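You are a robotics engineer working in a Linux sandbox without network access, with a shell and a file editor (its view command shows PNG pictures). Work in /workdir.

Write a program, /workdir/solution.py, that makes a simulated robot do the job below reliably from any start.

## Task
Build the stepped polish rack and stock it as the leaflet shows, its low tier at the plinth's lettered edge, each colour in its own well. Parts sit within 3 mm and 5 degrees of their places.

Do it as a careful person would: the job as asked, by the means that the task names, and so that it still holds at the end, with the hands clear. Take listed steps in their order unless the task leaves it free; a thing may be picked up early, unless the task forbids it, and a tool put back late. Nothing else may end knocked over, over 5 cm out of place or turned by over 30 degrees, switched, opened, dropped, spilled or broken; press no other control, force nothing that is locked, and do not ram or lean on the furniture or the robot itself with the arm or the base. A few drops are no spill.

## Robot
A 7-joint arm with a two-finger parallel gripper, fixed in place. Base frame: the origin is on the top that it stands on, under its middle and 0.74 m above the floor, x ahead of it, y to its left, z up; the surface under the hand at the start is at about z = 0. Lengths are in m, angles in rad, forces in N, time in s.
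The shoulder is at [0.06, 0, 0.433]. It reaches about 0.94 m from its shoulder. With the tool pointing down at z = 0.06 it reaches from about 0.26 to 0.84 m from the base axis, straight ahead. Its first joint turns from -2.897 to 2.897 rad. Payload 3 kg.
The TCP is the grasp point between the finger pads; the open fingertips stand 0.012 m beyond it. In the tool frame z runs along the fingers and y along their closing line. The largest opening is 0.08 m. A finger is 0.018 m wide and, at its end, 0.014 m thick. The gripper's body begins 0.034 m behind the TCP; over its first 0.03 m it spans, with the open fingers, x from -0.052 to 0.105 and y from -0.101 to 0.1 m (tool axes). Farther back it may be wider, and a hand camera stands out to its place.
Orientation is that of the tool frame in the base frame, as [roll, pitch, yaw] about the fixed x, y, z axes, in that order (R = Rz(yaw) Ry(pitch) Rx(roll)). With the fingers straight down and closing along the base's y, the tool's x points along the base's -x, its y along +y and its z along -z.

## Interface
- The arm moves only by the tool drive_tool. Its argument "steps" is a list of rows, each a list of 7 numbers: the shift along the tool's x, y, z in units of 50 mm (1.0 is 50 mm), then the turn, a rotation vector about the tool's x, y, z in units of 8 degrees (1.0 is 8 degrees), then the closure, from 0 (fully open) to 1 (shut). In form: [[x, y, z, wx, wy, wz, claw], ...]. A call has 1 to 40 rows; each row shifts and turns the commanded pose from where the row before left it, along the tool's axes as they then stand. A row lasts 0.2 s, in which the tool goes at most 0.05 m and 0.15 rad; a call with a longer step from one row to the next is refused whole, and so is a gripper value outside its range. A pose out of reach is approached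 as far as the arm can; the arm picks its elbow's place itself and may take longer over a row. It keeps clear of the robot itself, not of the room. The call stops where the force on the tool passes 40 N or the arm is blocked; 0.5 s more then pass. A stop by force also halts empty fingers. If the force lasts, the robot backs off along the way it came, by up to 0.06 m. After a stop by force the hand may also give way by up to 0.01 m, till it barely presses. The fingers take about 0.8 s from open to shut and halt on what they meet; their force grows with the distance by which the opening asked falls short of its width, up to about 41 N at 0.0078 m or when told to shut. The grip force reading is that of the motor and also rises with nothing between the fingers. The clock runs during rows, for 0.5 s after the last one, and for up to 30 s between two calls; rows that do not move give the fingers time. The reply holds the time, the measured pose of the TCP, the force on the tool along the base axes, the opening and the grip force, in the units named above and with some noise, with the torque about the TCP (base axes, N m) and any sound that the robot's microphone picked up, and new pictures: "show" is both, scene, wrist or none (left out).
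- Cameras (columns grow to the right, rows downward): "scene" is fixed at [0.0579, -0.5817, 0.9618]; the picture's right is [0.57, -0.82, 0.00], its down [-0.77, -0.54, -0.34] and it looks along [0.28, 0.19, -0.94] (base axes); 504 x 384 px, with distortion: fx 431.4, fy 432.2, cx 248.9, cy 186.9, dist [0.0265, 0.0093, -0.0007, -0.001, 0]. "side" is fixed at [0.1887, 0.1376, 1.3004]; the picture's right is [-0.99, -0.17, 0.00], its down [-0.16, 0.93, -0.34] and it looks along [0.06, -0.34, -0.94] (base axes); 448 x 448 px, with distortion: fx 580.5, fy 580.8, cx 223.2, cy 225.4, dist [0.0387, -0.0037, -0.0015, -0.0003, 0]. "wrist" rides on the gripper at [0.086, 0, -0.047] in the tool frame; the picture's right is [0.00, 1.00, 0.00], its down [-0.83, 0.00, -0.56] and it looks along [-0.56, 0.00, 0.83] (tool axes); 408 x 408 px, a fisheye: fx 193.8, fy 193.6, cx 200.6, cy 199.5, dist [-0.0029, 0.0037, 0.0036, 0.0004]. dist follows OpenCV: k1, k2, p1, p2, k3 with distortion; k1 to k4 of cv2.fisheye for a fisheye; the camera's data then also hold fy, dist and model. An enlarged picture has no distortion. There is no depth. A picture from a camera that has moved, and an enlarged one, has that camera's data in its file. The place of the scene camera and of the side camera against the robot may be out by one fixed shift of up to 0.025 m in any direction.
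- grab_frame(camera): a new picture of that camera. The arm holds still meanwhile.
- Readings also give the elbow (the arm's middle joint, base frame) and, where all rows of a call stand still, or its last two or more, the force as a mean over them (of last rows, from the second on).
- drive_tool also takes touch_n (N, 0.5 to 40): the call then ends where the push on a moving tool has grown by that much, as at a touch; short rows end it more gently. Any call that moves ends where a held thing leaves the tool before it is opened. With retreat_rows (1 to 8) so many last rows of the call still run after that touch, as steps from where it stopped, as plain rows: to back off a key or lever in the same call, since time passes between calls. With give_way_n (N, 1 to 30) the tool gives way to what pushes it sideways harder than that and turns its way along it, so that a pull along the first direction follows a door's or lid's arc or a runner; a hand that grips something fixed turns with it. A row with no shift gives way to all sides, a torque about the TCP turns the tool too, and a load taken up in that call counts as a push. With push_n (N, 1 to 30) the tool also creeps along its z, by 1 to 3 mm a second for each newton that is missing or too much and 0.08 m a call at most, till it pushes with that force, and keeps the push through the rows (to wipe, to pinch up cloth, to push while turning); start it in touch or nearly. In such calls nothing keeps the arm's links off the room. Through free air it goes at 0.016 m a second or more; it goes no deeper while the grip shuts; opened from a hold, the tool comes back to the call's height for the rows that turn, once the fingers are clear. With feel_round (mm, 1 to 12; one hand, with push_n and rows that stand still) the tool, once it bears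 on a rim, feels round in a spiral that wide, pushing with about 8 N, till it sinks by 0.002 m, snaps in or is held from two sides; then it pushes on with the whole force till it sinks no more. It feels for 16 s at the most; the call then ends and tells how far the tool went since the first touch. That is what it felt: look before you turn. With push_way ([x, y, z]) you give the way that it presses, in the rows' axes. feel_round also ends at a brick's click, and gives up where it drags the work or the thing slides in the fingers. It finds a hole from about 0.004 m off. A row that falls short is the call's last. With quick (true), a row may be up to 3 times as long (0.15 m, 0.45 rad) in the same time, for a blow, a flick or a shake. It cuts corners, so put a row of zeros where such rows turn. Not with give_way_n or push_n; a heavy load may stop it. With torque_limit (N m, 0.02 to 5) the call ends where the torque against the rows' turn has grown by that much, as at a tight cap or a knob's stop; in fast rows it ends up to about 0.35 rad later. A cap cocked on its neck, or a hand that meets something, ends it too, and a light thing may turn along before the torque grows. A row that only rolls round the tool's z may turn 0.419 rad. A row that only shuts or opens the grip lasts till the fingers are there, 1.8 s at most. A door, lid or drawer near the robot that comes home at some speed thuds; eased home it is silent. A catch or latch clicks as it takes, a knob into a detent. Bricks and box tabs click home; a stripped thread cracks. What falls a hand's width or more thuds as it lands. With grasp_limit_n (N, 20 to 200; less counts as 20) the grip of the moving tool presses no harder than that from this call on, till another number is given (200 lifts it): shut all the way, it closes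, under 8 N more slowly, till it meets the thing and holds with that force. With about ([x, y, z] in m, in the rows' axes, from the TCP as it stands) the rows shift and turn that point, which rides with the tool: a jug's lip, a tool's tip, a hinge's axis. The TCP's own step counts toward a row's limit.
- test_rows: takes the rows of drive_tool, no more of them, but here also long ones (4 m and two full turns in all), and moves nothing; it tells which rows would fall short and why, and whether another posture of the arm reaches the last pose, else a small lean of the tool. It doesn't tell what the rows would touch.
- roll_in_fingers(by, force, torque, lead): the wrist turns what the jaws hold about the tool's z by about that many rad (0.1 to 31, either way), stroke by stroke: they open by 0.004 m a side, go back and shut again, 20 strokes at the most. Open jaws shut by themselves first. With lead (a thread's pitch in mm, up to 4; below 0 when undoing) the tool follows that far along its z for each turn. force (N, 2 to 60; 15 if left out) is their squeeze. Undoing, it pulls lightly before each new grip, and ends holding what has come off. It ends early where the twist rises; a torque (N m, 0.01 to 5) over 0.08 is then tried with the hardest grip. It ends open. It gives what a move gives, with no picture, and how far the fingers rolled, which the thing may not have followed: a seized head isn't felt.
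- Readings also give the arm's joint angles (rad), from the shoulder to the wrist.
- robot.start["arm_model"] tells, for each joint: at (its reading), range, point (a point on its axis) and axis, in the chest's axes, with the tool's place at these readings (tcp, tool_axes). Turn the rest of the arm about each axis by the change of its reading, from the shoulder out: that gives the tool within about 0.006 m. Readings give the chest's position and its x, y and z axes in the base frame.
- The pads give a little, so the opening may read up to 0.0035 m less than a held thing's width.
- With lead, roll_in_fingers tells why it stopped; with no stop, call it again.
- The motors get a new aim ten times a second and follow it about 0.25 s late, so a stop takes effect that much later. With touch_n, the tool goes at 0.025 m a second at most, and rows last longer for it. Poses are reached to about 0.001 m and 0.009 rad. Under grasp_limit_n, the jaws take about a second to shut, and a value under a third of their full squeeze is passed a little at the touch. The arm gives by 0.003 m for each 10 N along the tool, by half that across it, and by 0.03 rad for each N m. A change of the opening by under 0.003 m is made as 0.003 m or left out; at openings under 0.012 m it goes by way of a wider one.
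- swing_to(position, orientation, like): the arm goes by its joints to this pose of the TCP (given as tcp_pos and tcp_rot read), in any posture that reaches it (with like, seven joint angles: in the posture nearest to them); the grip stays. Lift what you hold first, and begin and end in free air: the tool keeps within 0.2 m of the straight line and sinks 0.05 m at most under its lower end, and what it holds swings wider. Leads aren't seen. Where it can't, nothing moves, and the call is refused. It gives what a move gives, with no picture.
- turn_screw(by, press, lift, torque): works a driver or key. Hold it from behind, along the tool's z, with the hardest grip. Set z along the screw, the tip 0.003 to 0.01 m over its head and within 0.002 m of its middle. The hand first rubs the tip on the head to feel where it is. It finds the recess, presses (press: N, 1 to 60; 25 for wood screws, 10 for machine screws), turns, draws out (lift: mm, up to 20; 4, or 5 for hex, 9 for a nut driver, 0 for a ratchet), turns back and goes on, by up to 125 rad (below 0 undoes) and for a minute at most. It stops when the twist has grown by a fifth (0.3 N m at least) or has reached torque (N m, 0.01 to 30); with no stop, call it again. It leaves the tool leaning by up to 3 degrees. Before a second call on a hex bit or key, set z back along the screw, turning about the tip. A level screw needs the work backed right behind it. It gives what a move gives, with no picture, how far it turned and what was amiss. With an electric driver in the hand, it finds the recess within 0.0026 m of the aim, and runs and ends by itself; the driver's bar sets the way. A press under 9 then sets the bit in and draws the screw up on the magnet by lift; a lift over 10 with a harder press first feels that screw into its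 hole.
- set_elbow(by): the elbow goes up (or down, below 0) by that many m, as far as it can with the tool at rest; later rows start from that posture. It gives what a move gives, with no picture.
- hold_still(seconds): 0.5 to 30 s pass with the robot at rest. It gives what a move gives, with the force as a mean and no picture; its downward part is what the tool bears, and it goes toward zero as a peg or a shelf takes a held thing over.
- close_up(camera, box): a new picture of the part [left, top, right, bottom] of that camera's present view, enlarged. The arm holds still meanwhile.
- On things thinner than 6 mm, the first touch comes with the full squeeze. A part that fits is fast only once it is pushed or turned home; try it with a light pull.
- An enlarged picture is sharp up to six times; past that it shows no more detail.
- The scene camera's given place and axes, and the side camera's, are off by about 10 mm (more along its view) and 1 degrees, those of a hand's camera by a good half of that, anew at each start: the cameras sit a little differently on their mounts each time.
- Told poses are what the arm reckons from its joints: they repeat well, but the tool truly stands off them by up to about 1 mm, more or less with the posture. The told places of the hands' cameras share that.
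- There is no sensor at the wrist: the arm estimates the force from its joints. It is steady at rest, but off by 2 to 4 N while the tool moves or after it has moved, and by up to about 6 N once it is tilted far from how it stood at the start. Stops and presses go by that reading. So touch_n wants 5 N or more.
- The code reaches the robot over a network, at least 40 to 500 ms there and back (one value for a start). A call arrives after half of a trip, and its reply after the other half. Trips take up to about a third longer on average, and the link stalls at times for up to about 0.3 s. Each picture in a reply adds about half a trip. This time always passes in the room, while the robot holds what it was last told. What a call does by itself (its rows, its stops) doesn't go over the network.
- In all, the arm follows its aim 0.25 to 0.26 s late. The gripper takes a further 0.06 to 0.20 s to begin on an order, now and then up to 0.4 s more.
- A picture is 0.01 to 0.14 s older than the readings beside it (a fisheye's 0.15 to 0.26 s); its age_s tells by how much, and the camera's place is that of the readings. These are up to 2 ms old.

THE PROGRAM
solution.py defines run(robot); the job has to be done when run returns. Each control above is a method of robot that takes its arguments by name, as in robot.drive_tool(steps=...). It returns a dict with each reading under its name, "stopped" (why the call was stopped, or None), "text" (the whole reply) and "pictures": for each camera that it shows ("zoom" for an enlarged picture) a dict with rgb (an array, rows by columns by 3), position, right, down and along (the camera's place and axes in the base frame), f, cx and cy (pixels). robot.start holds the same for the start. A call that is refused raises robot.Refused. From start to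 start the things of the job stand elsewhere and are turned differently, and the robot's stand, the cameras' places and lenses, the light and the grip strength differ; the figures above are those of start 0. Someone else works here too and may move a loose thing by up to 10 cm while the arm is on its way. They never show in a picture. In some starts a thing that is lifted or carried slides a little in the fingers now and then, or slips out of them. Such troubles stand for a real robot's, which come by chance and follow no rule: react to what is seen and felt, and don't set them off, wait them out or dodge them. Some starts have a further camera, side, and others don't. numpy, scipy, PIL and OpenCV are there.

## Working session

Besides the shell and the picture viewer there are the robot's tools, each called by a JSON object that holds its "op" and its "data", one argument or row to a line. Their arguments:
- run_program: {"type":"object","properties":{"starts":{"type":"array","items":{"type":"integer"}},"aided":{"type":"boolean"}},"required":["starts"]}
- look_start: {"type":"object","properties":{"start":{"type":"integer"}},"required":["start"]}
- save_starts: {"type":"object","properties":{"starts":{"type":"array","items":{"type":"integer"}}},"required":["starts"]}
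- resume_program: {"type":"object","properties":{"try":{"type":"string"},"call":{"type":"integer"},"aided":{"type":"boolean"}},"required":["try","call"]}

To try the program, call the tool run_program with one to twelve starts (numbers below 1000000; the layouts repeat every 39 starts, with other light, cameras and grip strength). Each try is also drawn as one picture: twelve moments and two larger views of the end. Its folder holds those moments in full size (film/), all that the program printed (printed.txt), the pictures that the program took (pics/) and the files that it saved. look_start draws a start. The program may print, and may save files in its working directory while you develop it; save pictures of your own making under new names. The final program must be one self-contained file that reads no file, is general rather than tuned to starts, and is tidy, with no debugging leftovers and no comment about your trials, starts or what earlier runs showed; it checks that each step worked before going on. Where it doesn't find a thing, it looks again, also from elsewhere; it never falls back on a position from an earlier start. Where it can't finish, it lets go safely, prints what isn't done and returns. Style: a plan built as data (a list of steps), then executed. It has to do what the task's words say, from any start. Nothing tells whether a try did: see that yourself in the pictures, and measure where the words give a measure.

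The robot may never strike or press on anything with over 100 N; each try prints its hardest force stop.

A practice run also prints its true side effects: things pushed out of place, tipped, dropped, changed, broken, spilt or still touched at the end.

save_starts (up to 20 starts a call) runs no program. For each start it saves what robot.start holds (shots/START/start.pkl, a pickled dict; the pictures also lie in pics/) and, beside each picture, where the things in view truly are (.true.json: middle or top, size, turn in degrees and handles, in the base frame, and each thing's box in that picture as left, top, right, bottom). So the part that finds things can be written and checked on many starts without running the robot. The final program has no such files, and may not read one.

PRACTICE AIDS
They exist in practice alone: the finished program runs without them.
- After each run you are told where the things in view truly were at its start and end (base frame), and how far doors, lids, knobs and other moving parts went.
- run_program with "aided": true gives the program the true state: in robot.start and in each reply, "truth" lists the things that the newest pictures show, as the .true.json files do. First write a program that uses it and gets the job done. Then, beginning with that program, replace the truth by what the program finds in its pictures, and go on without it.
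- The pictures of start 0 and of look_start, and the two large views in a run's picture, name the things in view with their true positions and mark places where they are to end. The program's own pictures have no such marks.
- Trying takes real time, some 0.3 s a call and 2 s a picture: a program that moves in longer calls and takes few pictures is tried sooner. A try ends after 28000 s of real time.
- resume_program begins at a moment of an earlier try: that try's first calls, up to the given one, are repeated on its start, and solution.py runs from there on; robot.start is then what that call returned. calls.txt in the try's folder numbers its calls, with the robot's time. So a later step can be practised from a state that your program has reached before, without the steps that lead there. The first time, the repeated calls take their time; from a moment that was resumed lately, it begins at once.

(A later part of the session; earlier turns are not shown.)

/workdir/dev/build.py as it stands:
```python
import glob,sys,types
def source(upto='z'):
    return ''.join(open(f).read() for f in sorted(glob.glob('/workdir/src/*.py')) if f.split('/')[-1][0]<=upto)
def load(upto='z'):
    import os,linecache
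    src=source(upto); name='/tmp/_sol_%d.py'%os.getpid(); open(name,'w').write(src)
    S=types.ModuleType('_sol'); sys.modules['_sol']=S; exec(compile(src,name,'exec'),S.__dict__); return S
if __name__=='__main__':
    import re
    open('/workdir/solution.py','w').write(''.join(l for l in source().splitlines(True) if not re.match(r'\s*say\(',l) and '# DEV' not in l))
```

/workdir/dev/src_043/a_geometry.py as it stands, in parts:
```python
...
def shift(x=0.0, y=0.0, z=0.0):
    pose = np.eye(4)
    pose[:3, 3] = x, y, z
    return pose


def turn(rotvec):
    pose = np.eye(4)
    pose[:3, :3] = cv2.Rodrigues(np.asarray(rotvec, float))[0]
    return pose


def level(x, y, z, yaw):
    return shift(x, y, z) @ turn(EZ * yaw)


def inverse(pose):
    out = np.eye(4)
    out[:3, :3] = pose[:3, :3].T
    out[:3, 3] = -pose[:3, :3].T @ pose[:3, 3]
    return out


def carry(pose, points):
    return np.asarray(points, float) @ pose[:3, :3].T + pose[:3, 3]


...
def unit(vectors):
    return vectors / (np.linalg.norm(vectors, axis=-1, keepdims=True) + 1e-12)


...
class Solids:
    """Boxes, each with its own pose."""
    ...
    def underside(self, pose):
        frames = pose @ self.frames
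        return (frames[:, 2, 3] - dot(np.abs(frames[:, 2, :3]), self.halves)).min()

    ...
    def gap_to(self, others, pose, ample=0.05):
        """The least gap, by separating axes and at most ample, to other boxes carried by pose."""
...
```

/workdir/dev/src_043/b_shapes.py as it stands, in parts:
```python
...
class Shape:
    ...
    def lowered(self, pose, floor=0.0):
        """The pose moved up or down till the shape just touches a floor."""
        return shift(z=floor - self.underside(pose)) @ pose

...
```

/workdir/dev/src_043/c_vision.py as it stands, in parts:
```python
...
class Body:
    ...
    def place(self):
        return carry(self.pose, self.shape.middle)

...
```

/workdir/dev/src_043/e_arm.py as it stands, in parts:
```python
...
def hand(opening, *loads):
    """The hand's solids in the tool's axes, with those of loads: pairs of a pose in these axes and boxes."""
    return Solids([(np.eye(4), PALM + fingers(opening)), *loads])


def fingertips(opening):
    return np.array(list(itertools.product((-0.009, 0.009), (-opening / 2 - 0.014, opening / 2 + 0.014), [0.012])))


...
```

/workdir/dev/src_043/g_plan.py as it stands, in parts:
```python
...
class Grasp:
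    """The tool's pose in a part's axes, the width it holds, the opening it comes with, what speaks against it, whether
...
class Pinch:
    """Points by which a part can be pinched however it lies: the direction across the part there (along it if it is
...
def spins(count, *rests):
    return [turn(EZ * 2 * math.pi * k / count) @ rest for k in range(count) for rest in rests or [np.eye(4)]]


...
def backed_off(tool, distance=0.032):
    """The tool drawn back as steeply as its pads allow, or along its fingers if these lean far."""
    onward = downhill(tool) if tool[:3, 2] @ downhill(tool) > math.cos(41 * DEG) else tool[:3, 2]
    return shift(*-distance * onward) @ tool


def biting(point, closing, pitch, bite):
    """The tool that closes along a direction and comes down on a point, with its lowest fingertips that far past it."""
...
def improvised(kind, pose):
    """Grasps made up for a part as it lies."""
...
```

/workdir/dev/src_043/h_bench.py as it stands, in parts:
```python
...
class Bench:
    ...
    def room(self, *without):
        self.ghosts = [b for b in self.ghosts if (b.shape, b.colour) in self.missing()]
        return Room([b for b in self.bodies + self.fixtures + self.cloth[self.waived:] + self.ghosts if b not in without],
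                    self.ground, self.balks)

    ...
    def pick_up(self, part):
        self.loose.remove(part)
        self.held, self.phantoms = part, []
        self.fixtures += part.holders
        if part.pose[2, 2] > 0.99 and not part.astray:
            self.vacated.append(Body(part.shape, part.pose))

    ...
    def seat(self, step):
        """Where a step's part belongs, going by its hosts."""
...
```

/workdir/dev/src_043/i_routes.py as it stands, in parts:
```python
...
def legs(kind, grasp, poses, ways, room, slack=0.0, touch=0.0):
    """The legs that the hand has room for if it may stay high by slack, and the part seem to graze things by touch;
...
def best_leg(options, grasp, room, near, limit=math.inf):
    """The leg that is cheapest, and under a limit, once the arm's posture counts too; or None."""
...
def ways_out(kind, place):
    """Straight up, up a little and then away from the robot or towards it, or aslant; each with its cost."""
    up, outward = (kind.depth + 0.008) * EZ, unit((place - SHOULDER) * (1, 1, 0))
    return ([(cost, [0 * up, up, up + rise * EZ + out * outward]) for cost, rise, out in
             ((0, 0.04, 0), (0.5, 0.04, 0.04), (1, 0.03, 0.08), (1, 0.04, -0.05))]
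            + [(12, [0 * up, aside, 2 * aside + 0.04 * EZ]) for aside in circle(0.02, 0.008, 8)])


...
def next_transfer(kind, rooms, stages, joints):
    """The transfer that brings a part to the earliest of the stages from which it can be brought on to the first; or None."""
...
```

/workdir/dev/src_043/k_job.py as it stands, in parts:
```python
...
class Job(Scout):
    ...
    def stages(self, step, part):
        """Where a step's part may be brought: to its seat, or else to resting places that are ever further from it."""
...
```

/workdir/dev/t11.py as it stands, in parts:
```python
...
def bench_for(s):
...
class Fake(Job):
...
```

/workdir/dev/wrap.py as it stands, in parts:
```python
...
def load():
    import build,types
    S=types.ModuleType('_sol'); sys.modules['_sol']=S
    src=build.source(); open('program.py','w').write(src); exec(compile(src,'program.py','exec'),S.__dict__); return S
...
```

```bash
cd /workdir; cat src/h_bench.py
```

```text
# ---------------------------------------------------------------- what is known of the work place

# For each shape: how many there are, the least score in a sweep and the least support of a fit.
STOCK = {PLINTH: (1, 0.4, 0.7), LEAFLET: (1, 0.3, 0.7), TIER: (3, 0.55, 0.62), SIDE: (2, 0.65, 0.5), RAIL: (3, 0.85, 0.33),
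         BOTTLE: (1, 0.5, 0.45)}
UNSEEN = Body(Shape("unseen", [slab(1, 1, (0, 0.15))]), np.eye(4))
SORTS = [(shape, "") for shape in STOCK if shape is not BOTTLE] + [(BOTTLE, colour) for row in COLOURS for colour in row]


class Bench:
    """The things that have been seen: loose ones, the one in hand, and by name those that make up the rack."""

    def __init__(self):
        self.loose, self.held, self.built = [], None, {}
        self.fixtures, self.cloth, self.vacated, self.balks, self.phantoms, self.ghosts = [], [], [], [], [], []
        self.last_seen = {}
        self.rack_lost, self.shaken, self.leeway, self.waived = False, False, 0.04, 0
        self.white = np.full(3, 170.0)
        self.ground = [np.array([0.39, 0.0, 0.0])]

    @property
    def bodies(self):
        return self.loose + list(self.built.values())

    def all_of(self, shape, colour=""):
        return [b for b in self.bodies + [self.held] if b and b.shape is shape and b.colour == colour]

    def missing(self):
        return [sort for sort in SORTS if len(self.all_of(*sort)) < STOCK[sort[0]][0]]

    def room(self, *without):
        self.ghosts = [b for b in self.ghosts if (b.shape, b.colour) in self.missing()]
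        return Room([b for b in self.bodies + self.fixtures + self.cloth[self.waived:] + self.ghosts if b not in without],
                    self.ground, self.balks)

    def note_cloth(self, views, centre, reach):
        self.cloth = cloth_in(Chart(wide(views), centre, reach, self.white, 0)) or self.cloth

    def relent(self):
        """Lets the hand come closer to the cloth, whose outline is only rough; tells whether that leaves more room."""
        self.waived, self.phantoms = self.waived + 1, []
        return self.waived <= len(self.cloth)

    def lose(self, body, lingers=True):
        """Forgets where a thing is. Till it is found again the arm keeps off its last place, if it may linger there."""
        self.last_seen[body.shape, body.colour] = body.place
        self.ghosts = [b for b in self.ghosts if (b.shape, b.colour) in self.missing()] + [replace(body)] * lingers
        self.loose = [b for b in self.loose if b is not body]
        self.built = {name: b for name, b in self.built.items() if b is not body}

    def doubt(self, body):
        """Forgets a thing that may have been an illusion, and goes back to the place that led to it.
        Till something has been moved, the same is not believed a third time."""
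        self.phantoms.append(body)
        self.lose(body)
        if body.lead is not None:
            self.last_seen[body.shape, body.colour] = body.lead

    def keep_landmarks(self):
        """Forgets all but the plinth and the tiers, to find it afresh; meanwhile the arm keeps off the leaflet."""
        for leaflet in self.all_of(LEAFLET):
            self.lose(leaflet)
        self.loose = [b for b in self.loose if b.shape in (PLINTH, TIER)]

    def pick_up(self, part):
        self.loose.remove(part)
        self.held, self.phantoms = part, []
        self.fixtures += part.holders
        if part.pose[2, 2] > 0.99 and not part.astray:
            self.vacated.append(Body(part.shape, part.pose))

    # ---- the rack

    def seat(self, step):
        """Where a step's part belongs, going by its hosts."""
        targets = np.array([carry(self.built[host].pose, point) for host, point, _ in step.mates])
        own = np.array([point for _, _, point in step.mates])
        yaw = yaw_of(self.built[step.hosts[0]].pose)
        if len(own) > 1:
            yaw = math.atan2(*(targets[1] - targets[0])[1::-1]) - math.atan2(*(own[1] - own[0])[1::-1])
        return level(*targets.mean(0), yaw) @ shift(*-own.mean(0))

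    def seated(self, step, views):
        """The step's part if the views show it in its seat, where it may lean within its play; or None."""
        seat, kind = self.seat(step), step.kind
        mouth = shift(z=kind.depth / 2)
        scene = [b for b in self.bodies if b is not self.built.get(step.name)]
        tried = [Body(kind.shape, seat @ mouth @ turn(EX * lean * DEG) @ inverse(mouth), step.colour) for lean in kind.wobble]
        for body in tried:
            fit([Freedom([body], body.pose @ mouth, spread((1, 0.8, 0.7), (2.5, 1.5, 1)))], views, scene, (3, 2, 1.5, 1, 0.7))
        part = max(tried, key=lambda body: body.support)
        off = np.linalg.norm(offset(seat @ mouth, part.pose @ mouth)[:3] * (1, 1, 0.6))
        say("   seated?", step.name, offset(seat, part.pose) * 1000, "%.2f %.0f" % (part.support, part.evidence))
        there = part.support > (0.55 if kind is RAILS else 0.38 if step.colour else 0.45) and off < 2.5 * MM and part.lean < (4 + max(kind.wobble)) * DEG
        return part if there and (not step.colour or colour_share(part, views, scene, self.white) > 0.1) else None

    def half_seated(self, step, views):
        """Bodies that the views may show caught on their way into the seat, by one end or by both."""
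        seat, kind = self.seat(step), step.kind
        slopes = circle(kind.depth / 2 / kind.shape.corners[:, :2].max(), 0, 4)
        catches = [shift(z=kind.depth)] + [shift(z=kind.depth / 2) @ turn(slope) for slope in slopes]
        bodies = [Body(kind.shape, seat @ catch, step.colour, astray=True) for catch in catches]
        views = [view.unexplained(self.bodies) for view in views]
        for body in bodies:
            fit([upright(body, 3, 4)], views, self.bodies, (5, 4, 2.5, 1.5, 1))
        return bodies

    def place_rack(self, pose):
        for name, body in self.built.items():
            body.pose = level(*pose[:2, 3], 0, yaw_of(pose)) @ shift(*HOMES[name])

    def fit_rack(self, views, leeway, reaches):
        """Fits the rack as one piece; tells what share of its edges then show, or one half if too few should."""
        plinth, rack = self.built["plinth"], [b for b in self.built.values() if b.shape in (PLINTH, SIDE, TIER)]
        self.place_rack(plinth.pose)
        freedom = Freedom(rack, plinth.pose, spread((leeway, leeway, 0.6), (0.03, 0.03, leeway / 3)))
        fit([freedom], views, self.bodies, reaches)
        for name, body in self.built.items():
            body.pose = plinth.pose @ shift(*HOMES[name])
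        return (10 + sum(b.support * b.evidence for b in rack)) / (20 + sum(b.evidence for b in rack))

    def measure_rack(self, views, hosts=(), part=None):
        """Finds the rack near its known place, past a part in front of it, and the hosts within their play;
        notes if it is not there, or if a tier seems to be off its pins."""
        views = [view.screened(part.pose, part.shape) if part else view for view in views]
        before = self.built["plinth"].pose
        share = self.fit_rack(views, 1, (2.5, 1.5, 1))
        if share < 0.65:
            near = self.built["plinth"].pose
            wider = self.fit_rack(views, 5, (8, 6, 4, 2.5, 1.5, 1))
            if wider > max(share + 0.1, 0.55):
                share = wider
            else:
                self.place_rack(near)
        say("   rack share %.2f of %.0f" % (share, sum(b.evidence for b in self.built.values() if b.shape in (PLINTH, SIDE, TIER))))
        self.rack_lost = share < 0.45
        if self.rack_lost:
            self.place_rack(before)
        elif hosts:
            fit([upright(self.built[name], (0.5, 0.5, 0.2), (0.1, 0.1, 0.3)) for name in hosts], views, self.bodies, (1.5, 1, 0.7, 0.7))
            self.shaken |= any(self.built[name].support < 0.35 for name in hosts if name in TIER_NAMES)

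    def find_rack(self, views):
        """Looks for the rack, as far as it is built, all round its last place."""
        self.measure_rack(views)
        if self.rack_lost:
            before = self.built["plinth"].pose
            whole = Shape("rack", [solid + HOMES[name] for name, b in self.built.items() for solid in b.shape.screens])
            for name, body in self.built.items():
                whole.include(body.shape, HOMES[name])
            for pose, _ in Chart(wide(views), before[:3, 3], 0.2, self.white).sweep(whole, np.eye(4), "", 4):
                self.place_rack(min((pose @ end for end in spins(2)), key=lambda pose: gap(before, pose)[1]))
                self.measure_rack(views)
                if not self.rack_lost:
                    self.ground += list(carry(self.built["plinth"].pose, PLINTH.corners))
                    return
            self.place_rack(before)

    # ---- loose things

    def settle(self, shape, colour, pose, views):
        """The body that fits the views best near a pose, on the top or on a tray."""
        scene = [b for b in self.bodies if np.linalg.norm(b.place - pose[:3, 3]) < 0.3]
        strays = {RAIL: (0, -6, 6), LEAFLET: (0, -7, 7, -14, 14)}.get(shape, (0,))
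        ends = spins(2) if shape is TIER else [shift(stray * MM) for stray in strays]
        floors = [TRAY_FLOOR] if shape is RAIL and pose[2, 2] > 0.9 else [0, TRAY_FLOOR]
        tried = [Body(shape, shape.lowered(pose, floor) @ end, colour) for floor in floors for end in ends]
        for body in tried:
            fit([upright(body, (4, 4, 0.3), (0.05, 0.05, 3))], views, scene + body.holders, (5, 4, 2.5, 1.5, 1))
        return max(tried, key=lambda body: body.support)

    def refitted(self, part, shape, views, reaches):
        """A copy of a loose part, fitted afresh to the views."""
        scene = [b for b in self.bodies if b is not part] + part.holders
        floors = [0, TRAY_FLOOR] if part.shape is BOTTLE and not part.views else [part.shape.underside(part.pose)]
        tilt = 2 if part.astray and part.shape is RAIL else 0.1
        leeway = (4, 3) if part.views else ((4, 4, 0.5), (tilt, tilt, 3))
        strays = (0, -0.006, 0.006, -0.012, 0.012) if shape is RAIL.close else (0,)
        tried = [Body(shape, shape.lowered(part.pose, floor) @ shift(stray), part.colour) for floor in floors for stray in strays]
        for body in tried:
            fit([upright(body, *leeway)], views + list(part.views), scene, reaches)
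            body.pose = shape.lowered(body.pose, max(0, shape.underside(body.pose)))
            judge(body, views, scene + [body])
        return max(tried, key=lambda body: body.support - 10 * np.linalg.norm((body.place - part.place)[:2]))

    def confirm(self, part, views):
        """Fits a part to near views; tells whether it is there, and forgets it if not."""
        body = self.refitted(part, part.shape.close if part.lean < 0.5 else part.shape, views, (6, 4, 2.5, 1.5, 1, 0.7))
        others = [b for b in self.bodies if b is not part]
        there = body.support > 0.4 and (not part.colour or colour_share(body, views, others, self.white) > 0.1)
        say("   confirm", (body.place - part.place) * 1000, "%.2f" % body.support, part.colour and "%.2f" % colour_share(body, views, others, self.white))
        if there:
            part.pose = body.pose
        else:
            self.doubt(part)
        return there

    def review(self, views, but=None):
        """Checks the loose things near the camera and forgets those that the views show to be gone."""
        for part in [b for b in self.loose if b.shape is not LEAFLET and b is not but]:
            if any(np.linalg.norm((part.place - view.pose[:3, 3])[:2]) < 0.2 for view in views):
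                body = self.refitted(part, part.shape, views, (4, 2.5, 1.5))
                say("   review", part.shape.name, part.colour, (body.place - part.place) * 1000, "%.2f %.0f" % (body.support, body.evidence))
                if body.support < 0.25 and body.evidence > 0.3 * len(part.shape.samples):
                    self.lose(part)

    def admit(self, body, views, least_support):
        """Takes a body for a missing thing, if it is a good likeness and nothing else is known to be there."""
        disproved = sum(b.shape is body.shape and np.linalg.norm(b.place - body.place) < 0.008 for b in self.phantoms) > 1
        averted = body.shape is LEAFLET and unit(body.pose[:2, 1]) @ body.pose[:2, 3] < 0.3
        shadow = body.colour == "black" and colour_share(body, views, self.bodies, self.white, cap=True) < 0.45
        if (body.support > least_support and (body.shape, body.colour) in self.missing() and not (disproved or averted or shadow)
                and not overlap(body, self.bodies) and (not body.colour or colour_share(body, views, self.bodies, self.white) > 0.15)):
            body.lead = self.last_seen.get((body.shape, body.colour))
            self.loose.append(body)

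    def discover(self, views, centre, reach, sure=0.0):
        """Adds the missing things that the views show resting in their usual way within reach of a centre."""
        sorts = self.missing()
        if self.built:
            views = [view.unexplained(self.bodies) for view in views]
        chart = Chart(wide(views), centre, reach, self.white, 0.27 if (LEAFLET, "") in sorts else 0.14)
        for shape, colour in sorts:
            count, least_score, least_support = STOCK[shape]
            found = [(score, self.settle(shape, colour, pose, views)) for rest in shape.rests
                     for pose, score in chart.sweep(shape, rest, colour, count + 1) if score > 0.75 * least_score]
            for score, body in sorted(found, key=lambda pair: -pair[0] - pair[1].support):
                if body.evidence > 0.25 * len(shape.samples):
                    self.admit(body, views, max(least_support + max(0, least_score - score), sure))

    def rummage(self, views, centre, reach, sort):
        """Bodies of a sort that the views may show within reach of a centre, however they lie or lean; the likeliest first."""
        (shape, colour), clue = sort, sort[0].clue
        scene = [b for b in self.bodies if np.linalg.norm((b.place - centre)[:2]) < reach + 0.15]
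        solids = Solids([(b.pose, b.shape.screens) for b in scene])
        top = max([0.06] + [carry(b.pose, b.shape.corners)[:, 2].max() + 0.02 for b in scene if b.shape in (TIER, SIDE)])
        views = [view.unexplained(scene) for view in views]
        chart = Chart(wide(views), centre, reach, self.white, 0.11, scene)
        guesses = [guess for lean in clue.leans for floor in np.arange(-0.004, top, 0.012 if clue is shape else 0.008)
                   for guess in chart.sweep(clue, clue.lowered(lean @ shift(*-clue.middle), floor), colour, 2)]

        def plausible(body, leeway):
            depth = min(shape.underside(body.pose), solids.gap_to(Solids([(np.eye(4), shape.screens)]), body.pose))
            return -leeway < depth < 0.016 + leeway and not overlap(body, scene)

        bodies, begun = [], []
        for pose, score in sorted(guesses, key=lambda guess: -guess[1]):
            ends = carry(pose, clue.corners)
            if len(bodies) > 160 or any(np.linalg.norm(ends - other, axis=1).max() < 0.012 for other in begun):
                continue
            begun.append(ends)
            for body in (Body(shape, pose @ setting, colour, astray=True) for setting in shape.settings):
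                if plausible(body, 0.012):
                    fit([upright(body, 5, 8)], views, scene, (6, 5, 4, 2.5, 1.5, 1))
                    bodies.append(body)
                    body.rank, body.score = len(begun), score  # DEV
        return sorted((body for body in bodies if plausible(body, 0.005)), key=lambda body: -body.merit)

    def add_landmarks(self, view):
        """Adds the plinth and the tiers that one view shows, however far off the camera's told pose is."""
        chart = Chart([view], view.pose[:3, 3], 0.42, self.white)
        for shape, floor in ((PLINTH, 0), (TIER, TRAY_FLOOR)):
            count, least_score, least_support = STOCK[shape]
            for pose, score in chart.sweep(shape, np.eye(4), "", count):
                body = Body(shape, shift(z=floor) @ pose)
                if score > least_score and (shape, "") in self.missing() and not overlap(body, self.bodies):
                    trial = Body(shape, body.pose)
                    fit([upright(trial, (10, 10, 12), (1, 1, 3))], [view], (), (6, 4, 2.5, 1.5, 1))
                    if trial.support > least_support:
                        self.loose.append(body)

    def calibrate(self, views, mount, reaches):
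        """Finds how the camera sits on the hand from the plinth and the tiers, and what white looks like."""
        marks = [b for b in self.bodies if b.shape in (PLINTH, TIER)]
        for body in marks:
            body.pose = level(*body.pose[:2, 3], 0 if body.shape is PLINTH else TRAY_FLOOR, yaw_of(body.pose))
        fit([upright(b, (20, 20, 0.3 if b.shape is PLINTH else 2), (0.05, 0.05, 5)) for b in marks], views, self.bodies, reaches, mount)
        spots = [carry(b.pose, (x, y, TIER_TOP)) for b in self.all_of(TIER) for x in (-0.07, -0.0235, 0.0235, 0.07) for y in (-0.006, 0.006)]
        if spots:
            shown = [view.colours(view.pixels(np.array(spots)))[view.sees(np.array(spots), self.bodies)] for view in views]
            self.white = np.median(np.vstack(shown + [self.white]), 0)
```

```bash
cd /workdir/dev; cat > t98.py <<'E'
# coverage of flat-lying rails between holder and rack
from t11 import *
import _sol,pickle
def setup(s):
    B=bench_for(s); j=Fake(B,False)
    for step in PLAN[:5]:
        p=[b for b in B.loose if (b.shape,b.colour)==step.sort][0]; B.pick_up(p); B.held=None; p.pose=B.seat(step); B.built[step.name]=p
    rails=[b for b in B.loose if b.shape is RAIL]; src=rails[0].place.copy()
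    for step in PLAN[5:7]:
        p=[b for b in B.loose if (b.shape,b.colour)==step.sort][0]; B.pick_up(p); B.held=None; p.pose=B.seat(step); B.built[step.name]=p
    p=[b for b in B.loose if b.shape is RAIL][0]; B.pick_up(p); B.held=None
    return B,j,src
def samples(s,n):
    B,j,src=setup(s); rng=np.random.default_rng(s); pl=B.built['plinth'].place
    S=Solids([(b.pose,b.shape.solids) for b in B.bodies+B.fixtures]); out=[]
    while len(out)<n:
        t=rng.uniform(0,1.1); c=src+(pl-src)*t+rng.normal(0,.045,3)
        yaw=rng.uniform(0,2*math.pi)
        floor=TRAY_FLOOR if np.linalg.norm((c-src)[:2])<.11 else 0
        pose=RAIL.lowered(level(c[0],c[1],0,yaw)@turn(EX*math.pi/2)@shift(*-RAIL.middle),floor)
        if S.gap_to(RAIL.body,pose)>0.001: out.append(pose)
    return B,j,out
def takeable(B,j,pose):
    part=Body(RAIL,pose,astray=True); room=B.room(part); kind=RAILS
    for g in sorted(_sol.improvised(kind,pose),key=lambda g:g.cost):
        takes=legs(kind,g,[pose],ways_out(kind,part.place),room,touch=3*MM)
        if takes and best_leg(takes,g,room,j.arm.joints): return g
if __name__=='__main__':
    tot=bad=0; fails=[]
    for s in map(int,sys.argv[2:]):
        B,j,P=samples(s,12); t0=time.time(); r=[takeable(B,j,p) for p in P]
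        print(s,''.join('.' if g else 'X' for g in r),'%.0fs'%(time.time()-t0),flush=True); tot+=len(r); bad+=sum(g is None for g in r)
        fails+=[(s,p) for p,g in zip(P,r) if g is None]
    print(bad,tot); pickle.dump(fails,open('/tmp/fails_%s.pkl'%sys.argv[1],'wb'))
E
cat lab.py | head -30; export OMP_NUM_THREADS=1; (timeout 400 python3 t98.py a 0 2 4 6 8 10 12 14 > o1.txt 2>&1 &  timeout 400 python3 t98.py b 9 17 19 21 23 25 27 33 > o2.txt 2>&1; wait); cat o1.txt o2.txt
```

```text
import sys; sys.path.insert(0,'/workdir/dev')
import build,os; build.load(os.environ.get('UPTO','z'))
from _sol import *; import _sol; _sol.say=print if os.environ.get("SAY") else (lambda *a:None)
from util import loadpic,glob,save,truth; from mont import mont
np.set_printoptions(precision=2,suppress=True,linewidth=200)
def views_of(run,mount,opening=.08):
    fs=[f for f in sorted(glob.glob(f'/workdir/runs/{run}/pics/*.png')) if '000_' not in f]
    return [View(loadpic(f),opening,mount) for f in fs]
def true_bodies(s):
    out=[]
    for t in truth(s):
        sh={'rack plinth':PLINTH,'stepped side':SIDE,'rack tier':TIER,'guard rail':RAIL,'gel polish':BOTTLE}[t['name']]
        if t['tilt']>20: continue
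        out.append(Body(sh,level(*t['centre'][:2],t['foot_top_z'][0],t['yaw']*DEG)))
    return out
def draw(v,bodies,scene,k=2):
    im=cv2.resize(v.rgb,None,fx=k,fy=k,interpolation=cv2.INTER_CUBIC)
    for b in bodies:
        e=trace(v,b,scene,1*MM)
        if e is None: continue
        for a,m,c,s in zip(e['at'],e['miss'],e['clear'],e['scale']):
            ok=c>0.15 and abs(m)<max(.0003,.5/s)
            cv2.circle(im,tuple(int(x) for x in ((a+.5)*k-.5)*16),14,(0,255,0) if ok else (255,0,255),-1,cv2.LINE_AA,4)
    return im[:,:,::-1]
0 ..XX..X....X 3s
2 .XX....X..X. 3s
4 .....X...... 3s
6 X.X.X..X.XX. 4s
8 .XXX.X.....X 4s
10 .....X....X. 3s
12 XX......XX.X 3s
14 .....X...X.. 3s
29 96
9 X....X..X..X 3s
17 X...X...X... 3s
19 X.......XX.. 3s
21 ..X..X.....X 3s
23 ....XXXXXX.. 4s
25 X....X..X..X 3s
27 ...X...X...X 3s
33 ....XXX.XXX. 4s
32 96
```

```bash
cd /workdir/dev; cat > t99.py <<'E'
from t98 import *
fails=pickle.load(open('/tmp/fails_a.pkl','rb'))+pickle.load(open('/tmp/fails_b.pkl','rb'))
def make(skews,rolls=(0,12,-12,24,-24),pitches=(0, 14, -14, 29, -28, -33, 37, 45)):
  def improvised(kind, pose):
    own, floor = Solids([(pose, kind.shape.solids)]), kind.shape.underside(pose) - 0.3 * MM
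    for pinch,skew in itertools.product(kind.pinches,skews):
        axis, opening, (ample, least) = turn(EZ*skew*DEG)[:3,:3]@pose[:3, :3] @ pinch.axis, min(pinch.width + 0.011+.02*abs(math.sin(skew*DEG)), WIDEST), np.array(pinch.bites) * MM
        bare = hand(opening)
        closings = [turn(axis * roll * DEG)[:3, :3] @ unit(np.cross(EZ, axis)) for roll in rolls] if pinch.round else [axis]
        closings = [sign * c for c in closings for sign in (1, -1) if abs(axis[2] if pinch.round else c[2]) < 0.7]
        for point, closing, pitch in itertools.product(carry(pose, pinch.points), closings, pitches):
            lowest = carry(biting(point, closing, pitch, 0), fingertips(opening))[:, 2].min()
            deepest = min(ample, (lowest - floor) / math.sqrt(1 - closing[2] ** 2))
            for bite in np.arange(deepest, least, -max(1.5 * MM, (ample - least) / 3)):
                tool = biting(point, closing, pitch, bite)
                if all(own.gap_to(bare, backed_off(tool, distance)) > 0.5 * MM for distance in (0, 0.008)):
                    yield Grasp(inverse(pose) @ tool, pinch.width, opening, 9+abs(skew)/10+(pitch/30)**2, True, bite - least)
  return improvised
base=list(RAILS.pinches)
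leg=Pinch([(x,0,z) for x in (-LEG_X,LEG_X) for z in (0.004,0.012,0.02)],EZ,2*BAR_RADIUS,(7,1.2),True)
bar=replace(base[0],points=[(x*MM,0,BAR_HEIGHT) for x in (0,25,-25,45,-45,56,-56)])
opts={'leg':([base[0],leg],(0,)),'legbar':([bar,leg],(0,)),'15':([bar,leg],(0,15,-15)),'30':([bar,leg],(0,15,-15,30,-30)),'45':([bar,leg],(0,15,-15,30,-30,45,-45))}
cache={}
left=fails
for name in sys.argv[1:]:
    RAILS.pinches,sk=opts[name]; _sol.improvised=make(sk); t0=time.time(); nl=[]
    for s,p in left:
        if s not in cache: cache[s]=setup(s)
        B,j,_=cache[s]
        if not takeable(B,j,p): nl.append((s,p))
    left=nl; print(name,len(left),'%.0fs'%(time.time()-t0),flush=True)
    pickle.dump(left,open('/tmp/left_%s.pkl'%name,'wb'))
E
OMP_NUM_THREADS=1 timeout 550 python3 t99.py leg legbar 15 30 45
```

```text
Traceback (most recent call last):
  File "/workdir/dev/t99.py", line 26, in <module>
    RAILS.pinches,sk=opts[name]; _sol.improvised=make(sk); t0=time.time(); nl=[]
                                 ^^^^
NameError: name '_sol' is not defined
```

```bash
cd /workdir/dev; sed -i 's/^from t98 import \*/from t98 import *\nimport _sol/' t99.py; OMP_NUM_THREADS=1 timeout 550 python3 t99.py leg legbar 15 30 45
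```

```text
leg 56 27s
legbar 53 29s
15 30 67s
30 17 62s
45 14 55s
```

```bash
cd /workdir/dev; cat > t100.py <<'E'
# coverage of fallen parts between source and rack
from t11 import *
import _sol,pickle
def setup(s,k):
    B=bench_for(s); j=Fake(B,False)
    for step in PLAN[:k]:
        p=[b for b in B.loose if (b.shape,b.colour)==step.sort][0]; B.pick_up(p); B.held=None; p.pose=B.seat(step); B.built[step.name]=p
    p=[b for b in B.loose if (b.shape,b.colour)==PLAN[k].sort][0]; B.pick_up(p); B.held=None
    return B,j,p.place.copy()
def samples(s,k,n):
    B,j,src=setup(s,k); rng=np.random.default_rng(s*20+k); pl=B.built['plinth'].place; sh=PLAN[k].kind.shape
    S=Solids([(b.pose,b.shape.solids) for b in B.bodies+B.fixtures]); out=[]
    lies={RAIL:[turn(EX*math.pi/2)],BOTTLE:[BOTTLE.rests[1]],TIER:[np.eye(4)]+TIER.falls,SIDE:SIDE.falls}[sh]
    while len(out)<n:
        t=rng.uniform(0,1.1); c=src+(pl-src)*t+rng.normal(0,.045,3)
        yaw=rng.uniform(0,2*math.pi)
        floor=TRAY_FLOOR if np.linalg.norm((c-src)[:2])<.11 else 0
        pose=sh.lowered(level(c[0],c[1],0,yaw)@lies[rng.integers(len(lies))]@shift(*-sh.middle),floor)
        if S.gap_to(sh.body,pose)>0.001: out.append(pose)
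    return B,j,out
def plan(B,j,k,pose):
    step=PLAN[k]; part=Body(step.kind.shape,pose,step.colour,astray=True); B.loose.append(part)
    try: return next_transfer(step.kind,{part:B.room(part)},j.stages(step,part),j.arm.joints)
    finally: B.loose.remove(part)
if __name__=='__main__':
    tot=bad=0; fails=[]; ks=list(map(int,sys.argv[2].split(','))); n=int(sys.argv[3])
    for i,s in enumerate(map(int,sys.argv[4:])):
        k=ks[i%len(ks)]
        B,j,P=samples(s,k,n); t0=time.time(); r=[plan(B,j,k,p) for p in P]
        print(s,k,''.join('.' if g else 'X' for g in r),'%.0fs'%(time.time()-t0),flush=True); tot+=len(r); bad+=sum(g is None for g in r)
        fails+=[(s,k,p) for p,g in zip(P,r) if g is None]
        pickle.dump(fails,open('/tmp/fails_%s.pkl'%sys.argv[1],'wb'))
    print(bad,tot)
E
export OMP_NUM_THREADS=1; (timeout 300 python3 t100.py bot 8,11,14,16 10 0 2 4 6 8 10 12 14 9 17 19 21 > o1.txt 2>&1 &  timeout 300 python3 t100.py oth 0,2,1,4 8 9 17 19 21 23 25 27 33 > o2.txt 2>&1; wait); cat o1.txt o2.txt
```

```text
0 8 .......... 204s
9 0 ....X..X 41s
17 2 XXXXXXXX 39s
19 1 ........ 43s
```

```bash
cd /workdir; cat src/f_control.py src/j_scout.py
```

```text
# ---------------------------------------------------------------- commanding the robot

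WIDEST = 0.08


class Trouble(Exception):
    """Something did not go as planned; the step that met it is tried again."""
    weight = 1


class Absence(Trouble):
    """A thing was not found in a thorough search."""
    weight = 3


class Impasse(Trouble):
    """There is no way to go on with a step as things stand."""
    weight = 6


class Hindrance(Trouble):
    """The arm did not get to where it was sent."""


class Arm:
    """The robot's controls in terms of poses, with its latest readings and the poses that it has balked at."""

    def __init__(self, robot):
        self.robot = robot
        self.mount = Body(None, np.eye(4))
        self.claw, self.holding, self.balks = 0.0, None, []
        self._note(robot.start, None)

    def _call(self, control, **arguments):
        try:
            return getattr(self.robot, control)(**arguments)
        except self.robot.Refused as refusal:
            raise Hindrance(f"the robot refuses: {refusal}") from refusal

    def _note(self, reply, goal):
        self.pose = shift(*reply["tcp_pos"])
        self.pose[:3, :3] = Rotation.from_euler("xyz", reply["tcp_rot"]).as_matrix()
        self.joints = np.array(reply["joint angles"], float)
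        self.opening = float(reply["gripper_width"])
        self.stopped = reply["stopped"]
        shortfall = np.max(np.array(gap(self.pose, goal)) / (1.5 * MM, 0.015)) if goal is not None else math.inf
        self.goal = self.pose if self.stopped or shortfall > 1 else goal
        if self.holding is not None and (self.opening < self.holding / 3 or "left the tool" in (self.stopped or "")):
            self.holding = None
            raise Trouble("the part slipped out of the fingers")
        if "blocked" in (self.stopped or "") or (goal is not None and not self.stopped and shortfall > 3):
            self._balk(goal)
        return not self.stopped

    def _balk(self, goal):
        self.balks.append(shift(*0.025 * unit((goal - self.pose)[:3, 3])) @ self.pose)
        raise Hindrance(f"the arm falls short ({self.stopped or 'out of reach'})")

    def swing(self, joints, pose=None, splits=2):
        """Goes by the joints to a posture: in halves if the robot finds no way there, and at last by rows."""
        pose = forward(joints)[0][0] if pose is None else pose
        angles = Rotation.from_matrix(pose[:3, :3]).as_euler("xyz")
        try:
            reply = self._call("swing_to", position=pose[:3, 3].tolist(), orientation=angles.tolist(), like=joints.tolist())
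        except Hindrance:
            if splits:
                self.swing((self.joints + joints) / 2, None, splits - 1)
                self.swing(joints, pose, splits - 1)
            else:
                self.move(*forward(np.linspace(self.joints, joints, 8)[1:-1])[0], pose)
        else:
            if not self._note(reply, pose):
                self._balk(pose)

    def drive(self, *route, stride=0.025, **options):
        """Moves straight from pose to pose; tells whether the tool got through without a stop."""
        poses = [self.goal]
        for pose in route:
            if max(gap(poses[-1], pose)) > 0.02 * MM:
                poses += between(poses[-1], pose, stride, 4 * stride)
        rows = [offset(a, b) / np.repeat([0.05, 8 * DEG], 3) for a, b in zip(poses, poses[1:])]
        for first in range(0, len(rows), 40):
            steps = [row.tolist() + [self.claw] for row in rows[first:first + 40]]
            if not self._note(self._call("drive_tool", steps=steps, **options), poses[first + len(steps)]):
                return False
        return True

    def move(self, *route, **options):
        """Like drive, where a stop means trouble."""
        if not self.drive(*route, **options):
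            self._balk(route[-1])

    def set_fingers(self, opening):
        claw, self.holding = float(np.clip(1 - opening / WIDEST, 0, 1)), None
        if claw != self.claw:
            self.claw = claw
            self._note(self._call("drive_tool", steps=[[0.0] * 6 + [claw]]), self.goal)

    def look(self, points=(), field=0.07):
        """A whole picture, then enlarged ones that cover the points with fields about that wide."""
        self._note(self._call("hold_still", seconds=0.5), self.goal)
        whole = View(self._call("grab_frame", camera="wrist")["pictures"]["wrist"], self.opening, self.mount)
        return [whole] + self.zoom(whole, points, field)

    def zoom(self, whole, points, field=0.07):
        views = []
        for point in points:
            pixel = whole.pixels(point)
            if whole.framed(pixel, 10) and not any(view.framed(view.pixels(point), 70) for view in views):
                half = np.clip(whole.focal[0] * field / 2 / np.linalg.norm(point - whole.pose[:3, 3]), 30, 75)
                centre = np.clip(pixel, half, whole.size - half)
                reply = self._call("close_up", camera="wrist", box=[int(v) for v in np.r_[centre - half, centre + half]])
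                views.append(View(reply["pictures"]["zoom"], self.opening, self.mount))
        return views


# ---------------------------------------------------------------- getting about and looking round

LONGEST_SLIDE = 0.022
SLIPS = ([(drop, 0, 0, twist) for twist in (0, -4, 4, -8, 8, -13, 13) for drop in (0, 3, 7, 12, 18, 24)]
         + [(0, stray, 0, 0) for stray in (-6, 6, -12, 12)] + [(0, 0, roll, 0) for roll in (-5, 5, -10, 10)])


def lettering(plinth, sign, view):
    """How much more upright strokes show in the middle of one of the plinth's long faces than beside it."""
    xs, zs = np.arange(-0.04, 0.04, 0.2 * MM), np.arange(0.005, 0.0145, 0.5 * MM)
    points = carry(plinth.pose, np.stack(np.meshgrid(xs, [sign * PLINTH_Y], zs), -1)[0])
    face = np.log(view.colours(view.pixels(points)).mean(2) + 8)
    strokes = (ndimage.gaussian_filter(face, (1.5, 2)) - ndimage.gaussian_filter(face, (10, 2))) ** 2
    seen = view.sees(points.reshape(-1, 3)).reshape(face.shape).all(1)
    middle, beside = seen & (np.abs(xs) < 0.012), seen & (np.abs(xs) > 0.022)
    return math.sqrt(strokes[middle].mean() / strokes[beside].mean()) if min(middle.sum(), beside.sum()) > 40 else None


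class Scout:
    """Takes the hand and its camera about the work place, and keeps the bench's picture of it true."""

    def __init__(self, robot):
        self.arm, self.bench = Arm(robot), Bench()
        self.bench.ground.append(self.arm.pose[:3, 3])
        self.bench.balks = self.arm.balks
        self.step = self.grasp = self.taken = None
        self.bearings = itertools.cycle(np.array([90, 90, 55, 125]) * DEG)

    def solids(self, slide=0.0):
        """The hand with the part that it holds, and with that part again as it might hang after a slide."""
        held, tool = self.bench.held, self.arm.goal
        if not held:
            return hand(self.arm.opening)
        pose = inverse(self.grasp.pose)
        drop = min(slide, 0.012 - carry(pose, held.shape.corners)[:, 2].min()) * downhill(tool) @ tool[:3, :3]
        droops = () if not slide else (0, -0.25, 0.25) if held.shape is RAIL else (0,)
        return hand(self.arm.opening, (pose, held.shape.solids), *[(shift(*drop) @ turn(EY * droop) @ pose, held.shape.screens) for droop in droops])

    def look(self, points=(), field=0.07):
        """Pictures of the surroundings, in which a held part counts as a screen."""
        held = self.bench.held
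        return [view.screened(view.tool @ inverse(self.grasp.pose), held.shape) if held else view for view in self.arm.look(points, field)]

    def travel(self, pose, joints):
        arm, room = self.arm, self.bench.room()
        try:
            up, stops, down = passage(room, self.solids(), arm.goal, arm.joints, pose, joints)
            arm.move(*up)
            for stop in stops[:-1]:
                self.mind_load(room, stop)
                arm.swing(stop)
            self.mind_load(room, stops[-1], down)
            arm.swing(stops[-1], down[0])
            arm.move(*down, stride=0.015)
        except Hindrance:
            self.bench.balks.append(pose)
            raise

    def mind_load(self, room, joints, onward=()):
        """If a held part that had slid would hit something on the way to a posture and onward, goes as far as is safe
        and makes sure of the grip."""
        passed, sagging = swept(self.arm.joints, joints), self.solids(LONGEST_SLIDE)
        poses = [*forward(passed)[0], *onward] if self.bench.held else []
        narrows = [k for k, pose in enumerate(poses) if k and roominess(room, sagging, pose) < 2 * MM]
        if narrows:
            say("   narrows", narrows[0], len(narrows), len(passed), len(poses))
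            if narrows[0] > 2:
                self.arm.swing(passed[:narrows[0] - 1][-1])
            before = min(roominess(room, self.solids(), poses[k]) for k in narrows)
            self.measure_grip()
            if min(roominess(room, self.solids(), poses[k]) for k in narrows) < min(3 * MM, before - 1.5 * MM):
                raise Trouble("the part has slid in the fingers")

    def measure_grip(self, points=()):
        """Finds how the part sits in the fingers, however it has slid; gives the views, which also cover the points.
        The pads centre the part, so what it seems to lie off their middle goes into the camera's calibration."""
        arm, bench, part, kind = self.arm, self.bench, self.bench.held, self.step.kind
        views = arm.look([*carry(arm.pose @ inverse(self.grasp.pose), kind.marks), *points])
        tool, rolls = views[0].tool, kind is RAILS and self.grasp.rough
        play, loose = np.maximum(kind.play, 3 * rolls), (1, 0, 1, kind is RAILS, 1, rolls)
        jaws = Solids([(tool, [slab(0.009, arm.opening / 2, (-0.034, 0.011))])])

        def slip_of(pose):
            return offset(np.eye(4), inverse(tool) @ pose @ self.taken)

        def fitted(pose, reaches):
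            body = Body(part.shape if rolls else part.shape.close, tool @ nudge(slip_of(pose) * loose) @ inverse(self.taken))
            fit([Freedom([body], tool, spread((2, 0.7, 2.5), play))], views, bench.bodies, reaches)
            return body

        best, merit = None, -math.inf
        for drop, stray, *angles in SLIPS:
            doubt = 0.004 * drop + 0.015 * abs(stray) + sum((0.2 + 0.005 * abs(angle)) / ease for angle, ease in zip(angles, play) if angle)
            if 0.9 - doubt > merit:
                slipped = shift(*drop * MM * downhill(tool)) @ tool @ shift(stray * MM) @ turn(np.r_[angles, 0] * DEG)
                body = fitted(slipped @ inverse(self.grasp.pose), (4, 2.5, 1.5, 1))
                doubt += (jaws.gap_to(part.shape.body, body.pose) > 0) + 2 * max(0, 0.55 - body.support)
                best, merit = max((best, merit), (body, body.support - doubt), key=lambda pair: pair[1])
        body = fitted(best.pose, (2.5, 1.5, 1, 0.7))
        aside = slip_of(body.pose)[1]
        arm.mount.pose = shift(x=-aside * (body.support > 0.7)) @ arm.mount.pose
        part.pose, part.support = shift(*-aside * tool[:3, 1]) @ body.pose, body.support
        self.grasp.pose = inverse(part.pose) @ tool
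        return views

    def look_from(self, poses, points=(), field=0.07):
        """Pictures from the best of the tool's poses (cost, pose) that the arm can get to."""
        for _ in range(3):
            spot = easiest(self.bench.room(), self.solids(), poses, self.arm.joints)
            if spot is None:
                break
            try:
                self.travel(*spot)
                return self.look(points, field)
            except Hindrance as hindrance:
                print(f"another viewpoint is needed: {hindrance}")
        return []

    def overlook(self, place):
        """Takes the camera high over a place, or as near to that as the arm comes with ease, and looks down."""
        azimuth, radius = math.atan2(*(place - SHOULDER)[1::-1]), np.linalg.norm((place - SHOULDER)[:2])
        poses = [(15 * abs(out - radius) + abs(swerve), aim(SHOULDER * (1, 1, 0) + out * heading(azimuth + swerve) + 0.32 * EZ, azimuth + math.pi, 20 * DEG))
                 for out in (0.33, 0.38, 0.44, 0.51, 0.58) for swerve in (0, 0.25, -0.25)]
        return self.look_from(poses)

    def peer(self, target, eyes, points=(), field=0.07, screens=()):
        """Looks at a target from the best of the eyes (cost, place) that the camera can get to."""
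        return self.look_from(viewpoints(target, eyes, screens), points, field)

    def circle_round(self, place, height, count, points=(), field=0.07):
        """Looks at a place from that many sides, other ones each time, from about that height or more."""
        views = []
        for azimuth in np.arange(count) * 2 * math.pi / count + math.atan2(*(place - SHOULDER)[1::-1]) + next(self.bearings):
            eyes = [(12 * up + abs(swerve) + 20 * (0.08 - out), place * (1, 1, 0) + out * heading(azimuth + swerve) + (height + up) * EZ)
                    for up in (0, 0.05, 0.11) for swerve in (0, 0.6, -0.6) for out in (0.08, 0.04)]
            views += self.peer(place, eyes, points, field)
        if not views:
            raise Hindrance("the camera gets no view of the place")
        return views

    # ---- the first look round

    def survey(self):
        bench, views, visited = self.bench, [], []
        place, bench.fixtures = bench.ground[0], [UNSEEN]
        while place is not None:
            visited.append(place)
            for view in self.overlook(place):
                views.append(view)
                bench.keep_landmarks()
                bench.add_landmarks(view)
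                bench.calibrate(views, self.arm.mount, (12, 12, 8, 6, 4, 3, 2, 1.5, 1))
                bench.discover(views, np.mean(visited, 0), 0.62)
                bench.ground += [b.place for b in bench.bodies if b.shape in (PLINTH, TIER)]
            place = self.next_outlook(visited)
        if not bench.all_of(PLINTH):
            raise Absence("the plinth is not to be seen")
        bench.fixtures = []
        return views

    def next_outlook(self, visited):
        def remoteness(place):
            return min(np.linalg.norm((place - other)[:2]) for other in visited)

        places = [b.place for b in self.bench.bodies if b.shape is not LEAFLET]
        for group in ([PLINTH], [TIER, SIDE], [RAIL, BOTTLE]):
            known = [b.place for b in self.bench.bodies if b.shape in group]
            if known and remoteness(np.median(known, 0)) > 0.12 and len(visited) < 6:
                self.bench.ground.append(np.median(known, 0))
                return np.median(known, 0)
        if self.bench.missing():
            fan = [SHOULDER * (1, 1, 0) + radius * heading(azimuth * DEG) for radius in (0.33, 0.5) for azimuth in range(-105, 106, 15)]
            fan = [p for p in fan if remoteness(p) > 0.15 and min(np.linalg.norm((p - q)[:2]) for q in places + visited[:1]) < 0.2]
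            return min(fan, key=remoteness, default=None) if len(visited) < 9 else None
        return None

    def find_front(self, views):
        """Turns the plinth's axes so that its lettered face is the front."""
        bench = self.bench
        plinth = bench.all_of(PLINTH)[0]
        marks = {}
        for sign in (-1, 1):
            face = carry(plinth.pose, (0, sign * PLINTH_Y, PLINTH_TOP / 2))
            eyes = [(cost + abs(x) * 5, carry(plinth.pose, (x, sign * (PLINTH_Y + out), up))) for x in (0, -0.06, 0.06)
                    for cost, out, up in ((0, 0.09, 0.17), (0.3, 0.11, 0.22), (0.6, 0.06, 0.16), (1.2, 0.06, 0.21), (2, 0.04, 0.16))]
            near = self.peer(face, eyes, [face], 0.09, [b for b in bench.bodies if b is not plinth])
            if near:
                views += near
                bench.calibrate(views, self.arm.mount, (6, 4, 3, 2, 1.5, 1, 0.7))
                marks[sign] = lettering(plinth, sign, views[-1])
        say("lettering", marks, plinth.support, "missing", [(s.name, c) for s, c in bench.missing()])
        votes = sum(sign * math.log(mark / 1.8) for sign, mark in marks.items() if mark)
        if abs(votes) < 0.2 or plinth.support < 0.5:
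            bench.loose = []
            raise Trouble("the plinth's lettering cannot be made out")
        if votes > 0:
            plinth.pose = plinth.pose @ turn(EZ * math.pi)
        bench.keep_landmarks()
        bench.discover(views, plinth.place, 0.62)
        bench.note_cloth(views, plinth.place, 0.62)
        bench.loose.remove(plinth)
        bench.built["plinth"] = plinth
        bench.ground += [point for b in bench.bodies if b.shape is not LEAFLET for point in carry(b.pose, b.shape.corners)]

    # ---- finding things again

    def search_rack(self):
        bench = self.bench
        views = self.circle_round(bench.built["plinth"].place, 0.38, 3)
        bench.find_rack(views)
        if bench.rack_lost:
            raise Absence("the rack is not to be seen")
        bench.review(views)

    def search(self, step):
        """Looks for a step's part round its last place, however it may lie there, and then everywhere."""
        bench, sort = self.bench, step.sort
        fellows = [b for b in bench.loose + bench.vacated if b.shape is sort[0]] or [bench.built["plinth"]]
        place = bench.last_seen.get(sort, np.mean([b.place for b in fellows], 0)) * (1, 1, 0.5)
        top = max([0.12] + [carry(b.pose, b.shape.corners)[:, 2].max() for b in bench.built.values()])
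        views = self.circle_round(place, top + 0.14, 3)
        if any(np.linalg.norm(place - heap.place) < 0.2 for heap in bench.cloth):
            bench.note_cloth(views, place, 0.35)
        if np.linalg.norm((place - bench.built["plinth"].place)[:2]) < 0.2:
            bench.find_rack(views)
            if self.note_seated(step, views):
                return
        bench.review(views)
        bench.discover(views, place, 0.3, sure=0.6)
        if sort in bench.missing():
            guesses = bench.half_seated(step, views) + bench.rummage(views, place, 0.13, sort)
            self.examine(sorted(guesses, key=lambda body: -body.merit), views)
        if sort in bench.missing():
            known = np.array([b.place for b in bench.bodies + bench.vacated if b.shape is not LEAFLET])
            for spot in (known[known[:, 1].argmin()], bench.built["plinth"].place, known[known[:, 1].argmax()]):
                views += self.overlook(spot)
            bench.review(views)
            bench.discover(views, place, 0.62)
        if sort in bench.missing():
            self.examine(bench.rummage(views, place, 0.3, sort), views)
        if sort in bench.missing():
            raise Absence("the part is not to be seen")

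    def examine(self, guesses, views):
        """Takes a closer look at the likeliest guesses, and admits the first that stands it."""
        bench = self.bench
        for _ in range(2):
            say("   guesses", [(np.round(b.place * 1000), round(b.support, 2), round(b.evidence)) for b in guesses[:6]])
            if not guesses or guesses[0].support < 0.35:
                return
            place, shape = guesses[0].place, guesses[0].shape
            alike = [b for b in guesses if np.linalg.norm(b.place - place) < 0.04]
            guesses = [b for b in guesses if b not in alike]
            bench.fixtures.append(alike[0])
            try:
                near = self.circle_round(place, place[2] + 0.16, 2, [place], 2.2 * np.abs(shape.corners - shape.middle).max())
            finally:
                bench.fixtures.remove(alike[0])
            near, far = ([view.unexplained(bench.bodies) for view in group] for group in (near, views))
            for body in alike[:8]:
                fit([upright(body, 4, 8)], far + near, bench.bodies, (4, 2.5, 1.5, 1, 0.7))
                judge(body, near, bench.bodies + [body])
                body.views = tuple(near)
            best = max(alike[:8], key=lambda body: body.merit)
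            say("   examined", best.place * 1000, best.pose[2, :3], "%.2f %.0f" % (best.support, best.evidence))
            bench.admit(best, views + near, 0.45)
            if best in bench.loose:
                return

    def inspect(self):
        """Looks the rack over from its front, and strikes off those of its uppermost parts that are not in their seats."""
        bench, views = self.bench, []
        rack = bench.built["plinth"].pose
        for x in (-0.05, 0.05):
            eyes = [(cost, carry(rack, (x, y, z))) for cost, y, z in ((0, -0.13, 0.27), (0.5, -0.09, 0.29), (1.5, -0.03, 0.31), (3, 0.05, 0.33))]
            views += self.peer(carry(rack, (0, 0, 0.1)), eyes, [carry(rack, (x, 0, 0.11))], 0.15)
        bench.find_rack(views)
        for step in (step for step in PLAN[::-1] if step.name in bench.built):
            if not any(step.name in other.hosts for other in PLAN if other.name in bench.built) and not self.note_seated(step, views):
                place = bench.built[step.name].place
                if not self.note_seated(step, self.circle_round(place, place[2] + 0.19, 2, [place], 0.16)):
                    bench.lose(bench.built[step.name])
        bench.shaken = False

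    def note_seated(self, step, views):
        """Counts a step as done if the views show its part in its seat; gives the part as they show it."""
        part = None if self.bench.rack_lost else self.bench.seated(step, views)
        if part:
            self.bench.built[step.name] = Body(part.shape, self.bench.seat(step), part.colour)
        return part
```

```bash
cd /workdir/dev; cat > t101.py <<'E'
from t100 import *
import _sol
def takeable(B,j,k,pose):
    kind=PLAN[k].kind; part=Body(kind.shape,pose,astray=True); room=B.room(part)
    for g,tw in [(g,kind.twins) for g in kind.grasps]+[(g,spins(1)) for g in sorted(_sol.improvised(kind,pose),key=lambda g:g.cost)]:
        takes=legs(kind,g,[pose@t for t in tw],ways_out(kind,part.place),room,touch=3*MM)
        if takes and best_leg(takes,g,room,j.arm.joints): return g
if __name__=='__main__':
    tot=bad=0; fails=[]; ks=list(map(int,sys.argv[2].split(','))); n=int(sys.argv[3])
    for i,s in enumerate(map(int,sys.argv[4:])):
        k=ks[i%len(ks)]
        B,j,P=samples(s,k,n); t0=time.time(); r=[takeable(B,j,k,p) for p in P]
        print(s,k,''.join('.' if g else 'X' for g in r),'%.0fs'%(time.time()-t0),flush=True); tot+=len(r); bad+=sum(g is None for g in r)
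        fails+=[(s,k,p) for p,g in zip(P,r) if g is None]
        pickle.dump(fails,open('/tmp/fails_%s.pkl'%sys.argv[1],'wb'))
    print(bad,tot)
E
export OMP_NUM_THREADS=1; (timeout 120 python3 t101.py bot 8,11,14,16 10 0 2 4 6 8 10 12 14 9 17 19 21 > o1.txt 2>&1 &  timeout 120 python3 t101.py oth 0,2,1,4 8 9 17 19 21 23 25 27 33 0 2 4 6 > o2.txt 2>&1; wait); cat o1.txt o2.txt
```

```text
0 8 .......... 2s
2 11 .........X 3s
4 14 .......X.. 2s
6 16 .......... 2s
8 8 ....XXX.XX 3s
10 11 .......... 2s
12 14 ......X... 2s
14 16 .......... 2s
9 8 .X........ 2s
17 11 ......XX.. 3s
19 14 ..X..X..X. 3s
21 16 .......... 2s
14 120
9 0 ....X..X 2s
17 2 .X.XX.X. 5s
19 1 ........ 1s
21 4 ......X. 2s
23 0 ........ 1s
25 2 ........ 1s
27 1 ........ 1s
33 4 ........ 2s
0 0 ........ 1s
2 2 X.XX.... 4s
4 1 ........ 1s
6 4 ........ 2s
10 96
```

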